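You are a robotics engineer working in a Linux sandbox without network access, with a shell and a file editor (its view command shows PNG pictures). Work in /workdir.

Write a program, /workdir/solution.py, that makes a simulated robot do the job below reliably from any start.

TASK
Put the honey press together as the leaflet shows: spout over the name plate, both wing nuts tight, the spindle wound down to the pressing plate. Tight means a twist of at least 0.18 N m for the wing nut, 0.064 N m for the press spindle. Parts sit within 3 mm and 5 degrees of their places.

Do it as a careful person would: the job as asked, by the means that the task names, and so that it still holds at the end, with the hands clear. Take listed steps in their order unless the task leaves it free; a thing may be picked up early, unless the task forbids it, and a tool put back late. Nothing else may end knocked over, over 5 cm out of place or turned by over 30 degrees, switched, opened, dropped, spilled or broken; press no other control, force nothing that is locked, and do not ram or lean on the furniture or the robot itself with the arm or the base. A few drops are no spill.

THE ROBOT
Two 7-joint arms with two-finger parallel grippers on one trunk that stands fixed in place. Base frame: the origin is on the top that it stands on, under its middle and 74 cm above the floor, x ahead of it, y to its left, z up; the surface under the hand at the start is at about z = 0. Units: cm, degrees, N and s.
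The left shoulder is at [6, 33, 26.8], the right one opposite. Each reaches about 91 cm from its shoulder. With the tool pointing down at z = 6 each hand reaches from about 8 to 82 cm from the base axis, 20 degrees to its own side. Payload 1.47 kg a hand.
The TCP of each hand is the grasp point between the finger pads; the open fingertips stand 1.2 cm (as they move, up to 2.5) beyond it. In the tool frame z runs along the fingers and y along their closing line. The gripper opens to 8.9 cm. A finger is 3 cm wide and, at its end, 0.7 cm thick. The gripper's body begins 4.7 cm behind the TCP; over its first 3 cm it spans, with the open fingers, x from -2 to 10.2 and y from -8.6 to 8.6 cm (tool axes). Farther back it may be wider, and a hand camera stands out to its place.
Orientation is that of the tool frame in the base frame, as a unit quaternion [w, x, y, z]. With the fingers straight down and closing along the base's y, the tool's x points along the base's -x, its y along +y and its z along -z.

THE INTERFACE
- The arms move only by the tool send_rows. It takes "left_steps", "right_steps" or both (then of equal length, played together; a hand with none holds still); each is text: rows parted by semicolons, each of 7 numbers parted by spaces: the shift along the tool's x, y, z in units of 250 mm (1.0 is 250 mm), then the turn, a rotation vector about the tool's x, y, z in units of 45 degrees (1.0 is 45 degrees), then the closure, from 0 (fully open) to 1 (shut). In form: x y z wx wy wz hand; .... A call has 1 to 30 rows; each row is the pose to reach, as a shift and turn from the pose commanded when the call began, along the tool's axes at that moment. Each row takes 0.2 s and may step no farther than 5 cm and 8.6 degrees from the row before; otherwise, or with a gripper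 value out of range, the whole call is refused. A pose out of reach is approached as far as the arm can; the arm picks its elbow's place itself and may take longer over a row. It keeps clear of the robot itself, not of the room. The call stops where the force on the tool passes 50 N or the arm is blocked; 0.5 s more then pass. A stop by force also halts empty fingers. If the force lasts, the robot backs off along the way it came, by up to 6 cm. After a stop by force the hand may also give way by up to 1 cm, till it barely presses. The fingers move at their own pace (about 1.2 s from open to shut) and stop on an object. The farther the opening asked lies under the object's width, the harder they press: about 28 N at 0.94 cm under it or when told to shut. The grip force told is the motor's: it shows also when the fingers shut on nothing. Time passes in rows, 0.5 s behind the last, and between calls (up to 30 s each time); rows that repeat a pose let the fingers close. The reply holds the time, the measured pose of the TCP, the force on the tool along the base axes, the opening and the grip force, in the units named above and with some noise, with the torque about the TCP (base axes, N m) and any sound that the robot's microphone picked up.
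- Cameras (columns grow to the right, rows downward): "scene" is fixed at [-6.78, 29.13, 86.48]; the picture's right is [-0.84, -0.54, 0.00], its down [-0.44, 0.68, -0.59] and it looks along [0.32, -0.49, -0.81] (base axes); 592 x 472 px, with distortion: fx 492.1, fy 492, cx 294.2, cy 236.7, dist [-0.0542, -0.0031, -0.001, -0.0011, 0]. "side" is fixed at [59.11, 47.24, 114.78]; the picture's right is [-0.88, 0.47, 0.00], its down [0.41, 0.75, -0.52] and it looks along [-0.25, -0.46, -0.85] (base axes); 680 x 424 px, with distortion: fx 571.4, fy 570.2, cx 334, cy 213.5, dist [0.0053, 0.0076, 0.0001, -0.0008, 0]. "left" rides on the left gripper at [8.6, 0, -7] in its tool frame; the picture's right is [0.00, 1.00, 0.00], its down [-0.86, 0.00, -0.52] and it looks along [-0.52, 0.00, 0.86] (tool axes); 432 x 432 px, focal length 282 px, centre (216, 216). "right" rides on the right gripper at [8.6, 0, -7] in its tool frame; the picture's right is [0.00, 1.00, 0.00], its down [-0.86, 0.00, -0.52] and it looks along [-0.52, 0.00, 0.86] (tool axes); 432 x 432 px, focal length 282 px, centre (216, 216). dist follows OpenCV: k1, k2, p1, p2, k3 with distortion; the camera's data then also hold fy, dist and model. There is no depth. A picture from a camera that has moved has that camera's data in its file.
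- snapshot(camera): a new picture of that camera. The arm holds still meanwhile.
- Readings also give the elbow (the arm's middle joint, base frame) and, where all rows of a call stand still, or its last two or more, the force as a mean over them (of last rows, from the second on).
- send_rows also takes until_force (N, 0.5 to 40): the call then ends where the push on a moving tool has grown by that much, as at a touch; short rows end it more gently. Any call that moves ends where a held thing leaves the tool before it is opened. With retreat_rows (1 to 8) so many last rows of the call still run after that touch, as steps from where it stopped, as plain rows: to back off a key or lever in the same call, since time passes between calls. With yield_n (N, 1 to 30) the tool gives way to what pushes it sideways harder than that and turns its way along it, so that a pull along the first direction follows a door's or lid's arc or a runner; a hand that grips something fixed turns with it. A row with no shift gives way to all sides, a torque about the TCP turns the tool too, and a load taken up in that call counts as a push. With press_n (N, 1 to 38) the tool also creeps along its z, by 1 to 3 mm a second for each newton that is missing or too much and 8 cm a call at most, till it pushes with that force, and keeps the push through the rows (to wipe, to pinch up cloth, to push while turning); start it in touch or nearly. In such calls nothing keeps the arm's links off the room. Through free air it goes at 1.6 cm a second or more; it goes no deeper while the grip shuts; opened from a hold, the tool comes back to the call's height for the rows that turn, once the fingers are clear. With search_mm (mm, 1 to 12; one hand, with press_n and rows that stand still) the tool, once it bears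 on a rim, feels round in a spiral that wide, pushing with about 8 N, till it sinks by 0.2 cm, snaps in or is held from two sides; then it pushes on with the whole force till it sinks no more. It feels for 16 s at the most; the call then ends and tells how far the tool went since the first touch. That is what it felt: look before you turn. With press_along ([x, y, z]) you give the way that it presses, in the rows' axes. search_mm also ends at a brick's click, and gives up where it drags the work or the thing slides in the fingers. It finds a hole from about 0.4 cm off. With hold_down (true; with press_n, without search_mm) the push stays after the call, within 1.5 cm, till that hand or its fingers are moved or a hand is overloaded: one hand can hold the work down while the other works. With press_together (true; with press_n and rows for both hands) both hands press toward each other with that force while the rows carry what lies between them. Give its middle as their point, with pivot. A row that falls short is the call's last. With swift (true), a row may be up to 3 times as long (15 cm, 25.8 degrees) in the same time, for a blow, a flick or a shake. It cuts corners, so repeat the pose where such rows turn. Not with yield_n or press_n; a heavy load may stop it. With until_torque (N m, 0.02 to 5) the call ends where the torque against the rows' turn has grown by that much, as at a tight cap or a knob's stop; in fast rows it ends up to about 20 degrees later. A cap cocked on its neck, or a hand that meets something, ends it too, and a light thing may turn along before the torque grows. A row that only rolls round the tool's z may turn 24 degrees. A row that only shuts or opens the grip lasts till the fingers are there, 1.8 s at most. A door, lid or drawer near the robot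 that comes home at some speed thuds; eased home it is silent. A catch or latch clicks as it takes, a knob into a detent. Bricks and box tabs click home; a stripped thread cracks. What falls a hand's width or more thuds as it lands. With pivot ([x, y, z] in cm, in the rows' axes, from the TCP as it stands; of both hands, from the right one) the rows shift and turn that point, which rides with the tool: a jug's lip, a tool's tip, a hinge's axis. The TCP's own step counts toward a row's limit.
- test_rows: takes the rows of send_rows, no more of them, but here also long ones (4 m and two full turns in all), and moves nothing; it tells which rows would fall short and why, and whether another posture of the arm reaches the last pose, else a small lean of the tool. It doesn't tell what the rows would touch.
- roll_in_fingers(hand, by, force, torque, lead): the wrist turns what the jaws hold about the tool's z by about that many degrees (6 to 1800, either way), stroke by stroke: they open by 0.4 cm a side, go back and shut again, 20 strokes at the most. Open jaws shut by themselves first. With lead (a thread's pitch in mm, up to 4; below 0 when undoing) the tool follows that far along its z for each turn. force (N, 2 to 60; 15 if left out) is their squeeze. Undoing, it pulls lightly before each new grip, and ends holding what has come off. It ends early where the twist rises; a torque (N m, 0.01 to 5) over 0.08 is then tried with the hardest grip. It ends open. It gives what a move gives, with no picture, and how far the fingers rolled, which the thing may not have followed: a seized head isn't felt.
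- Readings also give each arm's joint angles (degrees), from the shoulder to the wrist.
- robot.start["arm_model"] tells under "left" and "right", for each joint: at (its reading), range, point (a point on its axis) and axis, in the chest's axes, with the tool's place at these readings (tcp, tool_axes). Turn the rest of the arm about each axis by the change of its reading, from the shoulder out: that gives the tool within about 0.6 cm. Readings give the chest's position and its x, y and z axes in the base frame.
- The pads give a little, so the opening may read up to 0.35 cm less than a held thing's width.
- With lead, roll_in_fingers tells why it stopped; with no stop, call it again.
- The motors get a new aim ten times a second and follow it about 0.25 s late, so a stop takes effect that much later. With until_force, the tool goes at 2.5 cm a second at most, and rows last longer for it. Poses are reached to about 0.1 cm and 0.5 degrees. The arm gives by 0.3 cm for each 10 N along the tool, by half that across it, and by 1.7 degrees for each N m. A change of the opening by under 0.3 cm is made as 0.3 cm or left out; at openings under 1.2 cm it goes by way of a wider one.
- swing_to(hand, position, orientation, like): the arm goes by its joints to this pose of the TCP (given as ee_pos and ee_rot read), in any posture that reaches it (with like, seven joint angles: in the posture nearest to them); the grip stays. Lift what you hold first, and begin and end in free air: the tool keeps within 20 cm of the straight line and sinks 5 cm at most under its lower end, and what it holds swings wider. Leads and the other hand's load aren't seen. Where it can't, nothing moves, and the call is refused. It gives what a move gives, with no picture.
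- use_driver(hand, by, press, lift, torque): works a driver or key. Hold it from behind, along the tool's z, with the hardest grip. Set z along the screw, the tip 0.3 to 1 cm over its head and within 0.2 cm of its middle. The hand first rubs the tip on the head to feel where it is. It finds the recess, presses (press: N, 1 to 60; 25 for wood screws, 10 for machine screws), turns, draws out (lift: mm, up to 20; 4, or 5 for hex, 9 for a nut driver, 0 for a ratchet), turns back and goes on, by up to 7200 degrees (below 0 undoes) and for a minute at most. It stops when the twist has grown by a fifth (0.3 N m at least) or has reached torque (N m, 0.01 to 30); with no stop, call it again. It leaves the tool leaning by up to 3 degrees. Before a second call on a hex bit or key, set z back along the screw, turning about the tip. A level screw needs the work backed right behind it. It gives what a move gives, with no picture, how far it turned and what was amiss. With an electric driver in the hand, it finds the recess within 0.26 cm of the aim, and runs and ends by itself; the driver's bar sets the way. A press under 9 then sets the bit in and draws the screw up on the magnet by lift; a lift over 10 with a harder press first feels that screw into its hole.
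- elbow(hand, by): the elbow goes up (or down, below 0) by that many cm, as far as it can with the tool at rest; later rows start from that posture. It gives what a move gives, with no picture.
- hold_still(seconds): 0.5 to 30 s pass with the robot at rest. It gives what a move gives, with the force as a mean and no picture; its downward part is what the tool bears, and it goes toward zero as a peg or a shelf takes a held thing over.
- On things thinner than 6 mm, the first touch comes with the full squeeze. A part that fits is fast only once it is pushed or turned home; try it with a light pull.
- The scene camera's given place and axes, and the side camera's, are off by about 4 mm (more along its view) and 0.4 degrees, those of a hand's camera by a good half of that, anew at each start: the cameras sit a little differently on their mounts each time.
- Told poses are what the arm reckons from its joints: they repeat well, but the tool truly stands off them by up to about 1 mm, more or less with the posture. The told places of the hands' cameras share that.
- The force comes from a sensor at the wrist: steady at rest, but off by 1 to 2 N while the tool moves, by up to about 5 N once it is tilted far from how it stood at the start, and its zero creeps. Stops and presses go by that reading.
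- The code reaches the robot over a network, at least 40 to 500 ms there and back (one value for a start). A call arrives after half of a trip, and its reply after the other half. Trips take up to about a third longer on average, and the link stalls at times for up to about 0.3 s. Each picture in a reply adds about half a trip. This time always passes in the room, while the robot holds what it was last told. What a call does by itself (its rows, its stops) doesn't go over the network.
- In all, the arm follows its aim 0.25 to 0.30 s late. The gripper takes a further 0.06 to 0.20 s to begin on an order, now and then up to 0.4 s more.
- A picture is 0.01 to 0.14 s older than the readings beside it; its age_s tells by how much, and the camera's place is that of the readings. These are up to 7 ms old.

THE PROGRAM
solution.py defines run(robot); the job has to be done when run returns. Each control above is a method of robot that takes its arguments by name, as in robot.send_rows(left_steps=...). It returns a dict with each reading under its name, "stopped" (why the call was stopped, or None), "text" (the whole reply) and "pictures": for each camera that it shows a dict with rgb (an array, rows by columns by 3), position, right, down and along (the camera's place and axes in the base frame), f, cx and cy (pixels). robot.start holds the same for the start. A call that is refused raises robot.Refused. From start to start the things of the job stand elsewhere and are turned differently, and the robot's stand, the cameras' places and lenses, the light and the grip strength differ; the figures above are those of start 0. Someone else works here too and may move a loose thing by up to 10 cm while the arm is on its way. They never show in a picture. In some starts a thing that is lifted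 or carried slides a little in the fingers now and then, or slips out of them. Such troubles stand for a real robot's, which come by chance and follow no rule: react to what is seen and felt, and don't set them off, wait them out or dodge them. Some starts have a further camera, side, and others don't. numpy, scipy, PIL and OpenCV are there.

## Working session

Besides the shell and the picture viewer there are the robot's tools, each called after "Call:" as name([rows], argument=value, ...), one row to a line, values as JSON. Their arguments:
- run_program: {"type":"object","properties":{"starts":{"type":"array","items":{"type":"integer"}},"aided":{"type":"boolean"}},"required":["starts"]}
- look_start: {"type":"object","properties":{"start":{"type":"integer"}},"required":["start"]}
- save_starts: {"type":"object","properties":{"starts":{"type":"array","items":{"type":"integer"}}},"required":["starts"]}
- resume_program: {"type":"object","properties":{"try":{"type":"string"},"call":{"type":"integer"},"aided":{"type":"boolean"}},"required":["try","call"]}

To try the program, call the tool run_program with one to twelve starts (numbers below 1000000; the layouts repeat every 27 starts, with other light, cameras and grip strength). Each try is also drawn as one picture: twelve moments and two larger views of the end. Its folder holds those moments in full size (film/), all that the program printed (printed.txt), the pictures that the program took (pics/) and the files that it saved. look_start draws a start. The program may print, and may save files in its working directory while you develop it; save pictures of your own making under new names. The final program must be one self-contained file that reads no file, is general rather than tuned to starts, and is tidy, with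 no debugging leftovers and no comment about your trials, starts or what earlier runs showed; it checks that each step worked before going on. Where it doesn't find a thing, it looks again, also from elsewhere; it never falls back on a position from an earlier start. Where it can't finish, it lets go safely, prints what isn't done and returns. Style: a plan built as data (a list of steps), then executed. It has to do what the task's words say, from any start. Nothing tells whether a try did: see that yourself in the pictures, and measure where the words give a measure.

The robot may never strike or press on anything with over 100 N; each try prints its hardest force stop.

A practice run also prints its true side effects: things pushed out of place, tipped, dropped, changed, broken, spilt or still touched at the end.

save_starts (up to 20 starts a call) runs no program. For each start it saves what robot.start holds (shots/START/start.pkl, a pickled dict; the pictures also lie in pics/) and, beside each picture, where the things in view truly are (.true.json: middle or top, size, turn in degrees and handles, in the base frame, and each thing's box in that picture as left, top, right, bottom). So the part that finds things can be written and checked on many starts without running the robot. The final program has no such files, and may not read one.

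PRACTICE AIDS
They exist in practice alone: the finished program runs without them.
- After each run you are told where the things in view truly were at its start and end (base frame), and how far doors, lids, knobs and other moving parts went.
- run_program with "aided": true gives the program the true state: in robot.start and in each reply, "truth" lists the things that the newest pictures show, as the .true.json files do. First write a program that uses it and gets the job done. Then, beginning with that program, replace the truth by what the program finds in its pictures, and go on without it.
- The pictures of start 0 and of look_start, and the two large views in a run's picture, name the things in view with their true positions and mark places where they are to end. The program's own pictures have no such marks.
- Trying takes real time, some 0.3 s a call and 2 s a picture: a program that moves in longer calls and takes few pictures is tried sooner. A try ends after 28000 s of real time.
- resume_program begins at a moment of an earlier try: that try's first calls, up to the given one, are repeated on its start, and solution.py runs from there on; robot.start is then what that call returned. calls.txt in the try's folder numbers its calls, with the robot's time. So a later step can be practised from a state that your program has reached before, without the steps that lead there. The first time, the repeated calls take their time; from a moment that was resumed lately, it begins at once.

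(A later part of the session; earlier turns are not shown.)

```bash
cd /workdir && cat dev/aid.py dev/model.py dev/aided.py tools/dv.py tools/lay.py tools/build.sh tools/pk.py tools/mont.py tmp/a.py; ls runs
```

```text
# ---- development helpers
import pickle, time, re
np.set_printoptions(precision=2, suppress=True, linewidth=170)
import builtins
def log(*a):
    with open('log.txt', 'a') as f: builtins.print(*a, file=f)
class Spy:
    """Logs calls and stores pictures with readings."""
    def __init__(s, robot):
        s._r = robot; s.start = robot.start; s.Refused = robot.Refused; s.n = 0; s.last = dict(robot.start); s.tag = ''; s.quiet = False; s.extra = {}
    def __getattr__(s, fn):
        def f(**kw):
            r = getattr(s._r, fn)(**kw); s.n += 1
            s.last.update({k: v for k, v in r.items() if k != 'pictures'})
            if fn == 'snapshot':
                pickle.dump({'pic': r['pictures'][kw['camera']], 'tag': s.tag, 'cam': kw['camera'], 'extra': s.extra, 'reply': {k: v for k, v in s.last.items() if k not in ('pictures', 'arm_model')}}, open('s%04d_%s.pkl' % (s.n, s.tag), 'wb'))
                return r
            side = kw.get('hand') or ('left' if 'left_steps' in kw else 'right')
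            odd = [l for l in r['text'].split('\n') if l and not re.match(r'(time|left_|right_|chest|stops so far|hardest press|(left|right) joints allow)', l)]
            opts = {k: v for k, v in kw.items() if 'steps' not in k and k not in ('position', 'orientation', 'like', 'hand')}
            if 'time' in r and (not s.quiet or odd or r['stopped']):
                log('  #%d t%.0f %s %s %s p%s F%s T%s w%.2f g%.0f' % (s.n, r['time'], fn, side[0], opts or '', r[side + '_ee_pos'], r[side + '_force'], r[side + '_ft_torque'], r[side + '_gripper_width'], r[side + '_grasp_force']),
                      ('dq %.1f' % np.abs(np.array(kw['like']) - r[side + '_joint angles']).max()) if 'like' in kw else '', ('STOP ' + str(r['stopped'])[:75]) if r['stopped'] else '', ' | '.join(l for l in odd if l != r['stopped']))
            return r
        return f
NAMES = {'drip pan': 'pan', 'comb basket': 'basket', 'pressing plate': 'plate', 'cross bar': 'bar', 'wing nut': 'nut', 'press spindle': 'spindle', 'spindle rest': 'rest', 'honey press frame': 'frame', 'honey press leaflet': 'leaflet'}
def true_pose(t):
    k = NAMES[t['name']]; c = t['centre']; yaw = t['yaw']
    if k == 'frame': return standing(c[0], c[1], 0, yaw + 90)
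    if k == 'leaflet': return standing(c[0], c[1], 0, yaw + 90)
    if k == 'pan': return standing(c[0], c[1], c[2] - 1.5, yaw - 90) @ shift(-1.5)
    return standing(*c, yaw) @ turn('x', t['tilt']) @ shift(z=-t['size'][2] / 2)
def true_world(things):
    W = {}
    for t in things:
        if t['name'] in NAMES: W.setdefault(NAMES[t['name']], []).append(true_pose(t))
    return W

MODEL = {'left': {'at': [27.71, 3.05, 6.96, 113.56, -0.41, 63.4, -145.16], 'range': [[-175.0, 175.0], [-116.0, 118.0], [-175.0, 175.0], [-3.0, 181.0], [-175.0, 175.0], [-95.0, 178.0], [-175.0, 175.0]], 'point': [[6.0, 33.0, 0.0], [6.0, 33.0, 0.0], [7.38, 32.27, 29.26], [11.69, 29.29, 28.98], [39.71, 9.85, 20.58], [39.71, 9.85, 20.58], [45.94, 5.51, 10.89]], 'axis': [[0.0, 0.0, -1.0], [0.465, 0.8853, 0.0], [-0.0471, 0.0248, -0.9986], [0.5687, 0.8225, -0.0065], [-0.7339, 0.511, 0.4476], [0.5714, 0.8207, -0.0001], [-0.0001, 0.0001, 1.0]], 'slides': [False, False, False, False, False, False, False], 'tcp': [45.95, 5.51, -4.09], 'tool_axes': [[-1.0, 0.0, -0.0001], [0.0, 1.0, -0.0001], [0.0001, -0.0001, -1.0]]}, 'right': {'at': [-57.05, -28.28, 44.74, 120.45, 19.78, 80.82, 160.94], 'range': [[-175.0, 175.0], [-116.0, 118.0], [-175.0, 175.0], [-3.0, 181.0], [-175.0, 175.0], [-95.0, 178.0], [-175.0, 175.0]], 'point': [[6.0, -33.0, 0.0], [6.0, -33.0, 0.0], [-1.55, -21.35, 25.81], [3.34, -22.1, 27.57], [37.23, -31.1, 29.43], [37.23, -31.1, 29.43], [44.44, -33.6, 19.76]], 'axis': [[0.0, 0.0, 1.0], [0.8392, 0.5439, 0.0], [-0.2576, 0.3975, 0.8807], [0.259, 0.9065, -0.3334], [0.9331, -0.324, -0.1562], [0.3282, 0.9446, 0.0009], [0.0035, -0.0003, -1.0]], 'slides': [False, False, False, False, False, False, False], 'tcp': [44.5, -33.6, 4.78], 'tool_axes': [[-1.0, 0.0018, -0.0035], [0.0018, 1.0, -0.0003], [0.0035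, -0.0003, -1.0]]}}

def patch(robot):
    print('START KEYS', [k for k in robot.start if not k.startswith(('left','right'))])
    robot.start.setdefault('arm_model', MODEL); robot.start.setdefault('chest position', [0, 0, 26.8])
    if 'right_ee_pos' not in robot.start: robot.start.update({k: v for k, v in robot.hold_still(seconds=0.5).items() if k != 'pictures'})

# ---- aided work
class Aided:
    def __init__(s, robot):
        s.r = Spy(robot); s.b = Bench(); s.m = Mover(s.r, s.b); s.R, s.L = s.m.arms
        s.update(robot.start.get('truth') or [])
        if 'frame' not in s.b.poses or len(s.b.poses) < 10: s.refresh()
        F = s.b.poses['frame']; x, y = F[:2, 3]
        s.b.walls = [box((-60, 200), (y - 60, y - 37.5), (0, 200)), box((x + 39, x + 60), (-200, 200), (0, 200))]
        s.b.clutter = [box((x - 12, x + 40), (y + 43, y + 90), (0, 12))]
    def update(s, things):
        s.raw = getattr(s, 'raw', {})
        for t in things:
            if t['name'] not in NAMES: continue
            k = NAMES[t['name']]; T = true_pose(t)
            if k == 'nut':
                known = [n for n in s.b.poses if n.startswith('nut')]
                d = {n: np.linalg.norm(s.b.poses[n][:3, 3] - T[:3, 3]) for n in known}
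                held = [a.held for a in s.m.arms if a.held in known]
                for a in s.m.arms:
                    if a.held in known: d[a.held] = np.linalg.norm((a.tool @ a.load)[:3, 3] - T[:3, 3])
                k = min(d, key=d.get) if d and (min(d.values()) < 2 or len(known) == 2) else 'nut %d' % (len(known) + 1)
            s.b.poses[k] = T; s.raw[k] = t
    def refresh(s, cams=('scene', 'right', 'left'), tag=''):
        s.r.tag = tag
        for c in cams:
            s.update(s.r.snapshot(camera=c).get('truth') or [])
    def show(s, *names):
        for n in names: t = s.raw[n]; log('   TRUTH', n, t['centre'], 'yaw', t['yaw'], 'tilt', t['tilt'])
    def take(s, arm, name, grips, ends=None, lift=CARRY):
        T = s.b.poses[name]; g0 = grips[0]; op = (g0.opening, g0.width)
        t0 = time.time()
        if ends is not None:
            ok = []
            routes = [Route([shift(z=CARRY - E[2, 3]) @ E @ g.at, E @ g.at], g.cost, g) for g in grips for E in ends]
            room = s.m.room(arm, op, [name]); gap = room.hand_gap(sampled([r.corners for r in routes]).reshape(-1, 4, 4)).reshape(len(routes), -1).min(1)
            good = {id(r.grip) for r, g in zip(routes, gap) if g > 0.2}
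            grips = [g for g in grips if id(g) in good]
        up = lift - min(T[2, 3], 1)
        routes = [Route([shift(z=7) @ T @ g.at, T @ g.at, shift(z=up) @ T @ g.at], g.cost, g) for g in grips]
        arm.open(g0.opening)
        route = s.m.go(arm, routes, op, [name]); g = route.grip
        log('take', name, len(grips), 'cost %.2f' % route.cost, route.straight, route.posture, 'plan+go %.1fs' % (time.time() - t0))
        s.refresh([arm.side], 'pre_' + kind_of(name)); s.show(name)
        arm.move(s.b.poses[name] @ g.at if lean(T) > 30 or kind_of(name) in ('pan', 'bar', 'nut') else route.corners[1], step=1.2)
        arm.open(0); arm.rest()
        log('  gripped', arm.opening, 'expected', g.width)
        arm.held, arm.load = name, inverse(arm.tool) @ s.b.poses[name]
        arm.move(route.corners[2], step=1.5)
        arm.rest()
        s.refresh([arm.side], 'held_' + kind_of(name)); s.show(name)
        log('  load shift', difference(arm.tool @ arm.load, s.b.poses[name]))
        return g
    def seat(s, arm, ends, first, opening, slow=0.15):
        name = arm.held; at = inverse(arm.load)
        route = s.m.go(arm, [Route([shift(z=CARRY - E[2, 3]) @ E @ at, E @ at], 0, E) for E in ends], (arm.opening, opening))
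        log('seat', name, 'cost %.2f' % route.cost, route.straight, route.posture)
        E = route.grip
        arm.move(shift(z=first + 1.0) @ E @ at, step=1.5, exact=True)
        s.refresh([arm.side], 'over_' + kind_of(name)); s.show(name); log('  aim', E[:3, 3], heading(E))
        arm.glide(shift(z=-0.4) @ E @ at, step=slow, until_force=4); arm.rest()
        log('  left over', (arm.tool @ arm.load)[:3, 3] - E[:3, 3])
        return E
    def release(s, arm, opening, up=8):
        name = arm.held; s.b.poses[name] = arm.tool @ arm.load
        arm.open(opening); arm.held = None
        arm.move(shift(z=up) @ arm.tool, step=1.5)
        s.refresh([arm.side], 'put_' + kind_of(name)); s.show(name)
import glob,json,sys,os
os.chdir('/workdir'); sys.path.insert(0,'/workdir/tools')
exec(''.join(open(f).read() for f in sorted(glob.glob('/workdir/src/*.py')))+open('/workdir/dev/aid.py').read())
from pk import load,bgr
from mont import mont
class FakeArm:
    def __init__(s,side): s.side=side; s.mount=np.zeros(6); s.opening=8.88
def views(run,pat='s*'):
    arms={n:FakeArm(n) for n in('left','right')}; V=[]
    for d in load(run,pat):
        if d['cam'] in arms:
            a=arms[d['cam']]; a.opening=d['reply'].get(d['cam']+'_gripper_width',8.88)
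            v=View(d['pic'],a); v.tag=d['tag']; v.d=d; v.n=int(os.path.basename(d['file'])[1:].split('_')[0]); V.append(v)
    return V
def overlay(v,items,size=600,pad=12,crop=True):
    px=[v.outline(s,inverse(v.camera)@T,step=3)[1] for s,T in items]
    A=np.concatenate(px) if px else []
    if crop and len(A): c=(A.min(0)+A.max(0))/2; h=(A.max(0)-A.min(0)).max()/2+pad
    else: c=v.middle; h=216
    k=size/(2*h); M=np.array([[k,0,size/2-k*c[0]],[0,k,size/2-k*c[1]]])
    im=cv2.warpAffine(np.uint8(v.rgb[...,::-1]),M,(size,size),flags=cv2.INTER_CUBIC)
    for j,P in enumerate(px):
        for p in P@M[:,:2].T+M[:,2]: cv2.circle(im,(int(p[0]*16),int(p[1]*16)),14,[(255,0,0),(255,0,255),(0,255,0)][j%3],-1,cv2.LINE_AA,4)
    return im
def truth(st):
    th={}
    for f in glob.glob(f'shots/{st}/pics/*.true.json'):
        for t in json.load(open(f))['things']: th[(t['name'],tuple(t['centre']))]=t
    return list(th.values())
RUNS=sorted(os.path.basename(r) for r in glob.glob('runs/01[23]_*'))
# offline layouts for the planner
exec(open('/workdir/tools/dv.py').read())
import pickle
class NoRobot:
    class Refused(Exception): pass
    def __init__(s,st): s.start=pickle.load(open(f'/workdir/shots/{st}/start.pkl','rb'))
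def layout(st):
    b=Bench(); W=true_world(truth(st))
    for k,L in W.items():
        for i,T in enumerate(L): b.poses[k if k!='nut' else f'nut {i+1}']=T
    x,y=b.poses['frame'][:2,3]
    b.walls=[box((-60,200),(y-60,y-37.5),(0,200)),box((x+39,x+60),(-200,200),(0,200))]
    b.clutter=[tube(t['size'][0]/2,(0,t['size'][2]),at=shift(*t['centre'][:2])) for t in truth(st) if t['name'] not in NAMES]
    m=Mover(NoRobot(st),b)
    return b,m
def setq(arm,q):
    T=arm.chain.frames(np.array(q,float))[0,7]; x,y,z,w=Rotation.from_matrix(T[:3,:3]).as_quat()
    arm.readings.update({arm.side+'_joint angles':list(q),arm.side+'_ee_pos':list(T[:3,3]),arm.side+'_ee_rot':[w,x,y,z]})
#!/bin/bash
cd /workdir; cat src/*.py "$@" > solution.py; python3 -c "import ast;ast.parse(open('solution.py').read())" && wc -l solution.py
import pickle,glob,cv2,numpy as np,sys
sys.path.insert(0,'/workdir/tools')
from mont import mont
def load(run,pat='s*'):
    return [dict(pickle.load(open(f,'rb')),file=f) for f in sorted(glob.glob(f'/workdir/runs/{run}*/{pat}.pkl'))]
def bgr(d): return np.ascontiguousarray(np.asarray(d['pic']['rgb'])[...,::-1])
import sys,cv2,numpy as np
def mont(files,out,cols,size=None,labels=None):
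    ims=[cv2.imread(f) if isinstance(f,str) else f for f in files]
    if size is None: size=(max(i.shape[1] for i in ims),max(i.shape[0] for i in ims))
    t=[]
    for k,i in enumerate(ims):
        s=min(size[0]/i.shape[1],size[1]/i.shape[0])
        i=cv2.resize(i,None,fx=s,fy=s,interpolation=cv2.INTER_CUBIC if s>1 else cv2.INTER_AREA)
        c=np.zeros((size[1],size[0],3),np.uint8); c[:min(i.shape[0],size[1]),:min(i.shape[1],size[0])]=i[:size[1],:size[0]]
        if labels: cv2.putText(c,str(labels[k]),(4,16),0,0.55,(0,0,0),3); cv2.putText(c,str(labels[k]),(4,16),0,0.55,(0,255,255),1)
        t.append(c)
    while len(t)%cols: t.append(np.zeros_like(t[0]))
    cv2.imwrite(out,np.vstack([np.hstack(t[i:i+cols]) for i in range(0,len(t),cols)]))
if __name__=='__main__':
    out,cols=sys.argv[1],int(sys.argv[2]); fs=sys.argv[3:]
    mont(fs,out,cols,labels=[f.split('/')[-1][:-4] for f in fs])
exec(open('/workdir/tools/lay.py').read())
import time
mounts=pickle.load(open('tmp/mounts.pkl','rb'))
for run in RUNS[int(sys.argv[1])::2]:
    st=int(run.split('start')[1])%27
    V=views(run); S=[v for v in V if v.tag.startswith('survey')]; C=[v for v in V if v.tag.startswith('calib')]; W=true_world(truth(st)); t0=time.time()
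    b=Bench(); m=Mover(NoRobot(st),b); sc=Scout(m); arm=m.arms[0]
    for v in V: v.arm=arm
    low,high=Map(S,(0,-90),(95,40),0.4,[]).extent(); b.corner=np.array([high[0],low[1]])
    sc.find_frame(S); it=iter(C); m.look=lambda *a,**k: next(it); sc.calibrate(arm); sc.find_loose(S+C)
    F=W['frame'][0]; out=['wall %.1f %.1f'%tuple(b.corner-F[:2,3]),'dm %s'%(arm.mount-mounts[run])]
    for n in ('frame',)+LARGE+SMALL:
        k=kind_of(n)
        if n not in b.poses: out.append(n+' NONE'); continue
        c=shift(z={'spindle':4.6,'nut':1.1}.get(k,0)); e=min(np.linalg.norm((b.poses[n]@c-T@c)[:3,3]) for T in W[k])
        out.append('%s %s%.2f'%(k[:3],'!!!' if e>.6 else '',e)+(' %.0f'%wrap(heading(b.poses[n])-heading(W[k][0])) if k in('pan','leaflet') else ''))
    print(run[-2:],'%.0fs'%(time.time()-t0),' '.join(out),'clutter',len(b.clutter),[c.at[:2,3].round().tolist()+[round(c.radius)] for c in b.clutter if c.at[1,3]<F[1,3]+40])
003_start0
004_start0
005_start0
006_start1
007_start1
008_start1
009_start1
010_start1
011_start1
012_start27
012_start29
012_start32
013_start30
013_start31
013_start34
013_start35
013_start36
013_start37
013_start39
013_start41
013_start44
013_start47
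013_start51
013_start52
```

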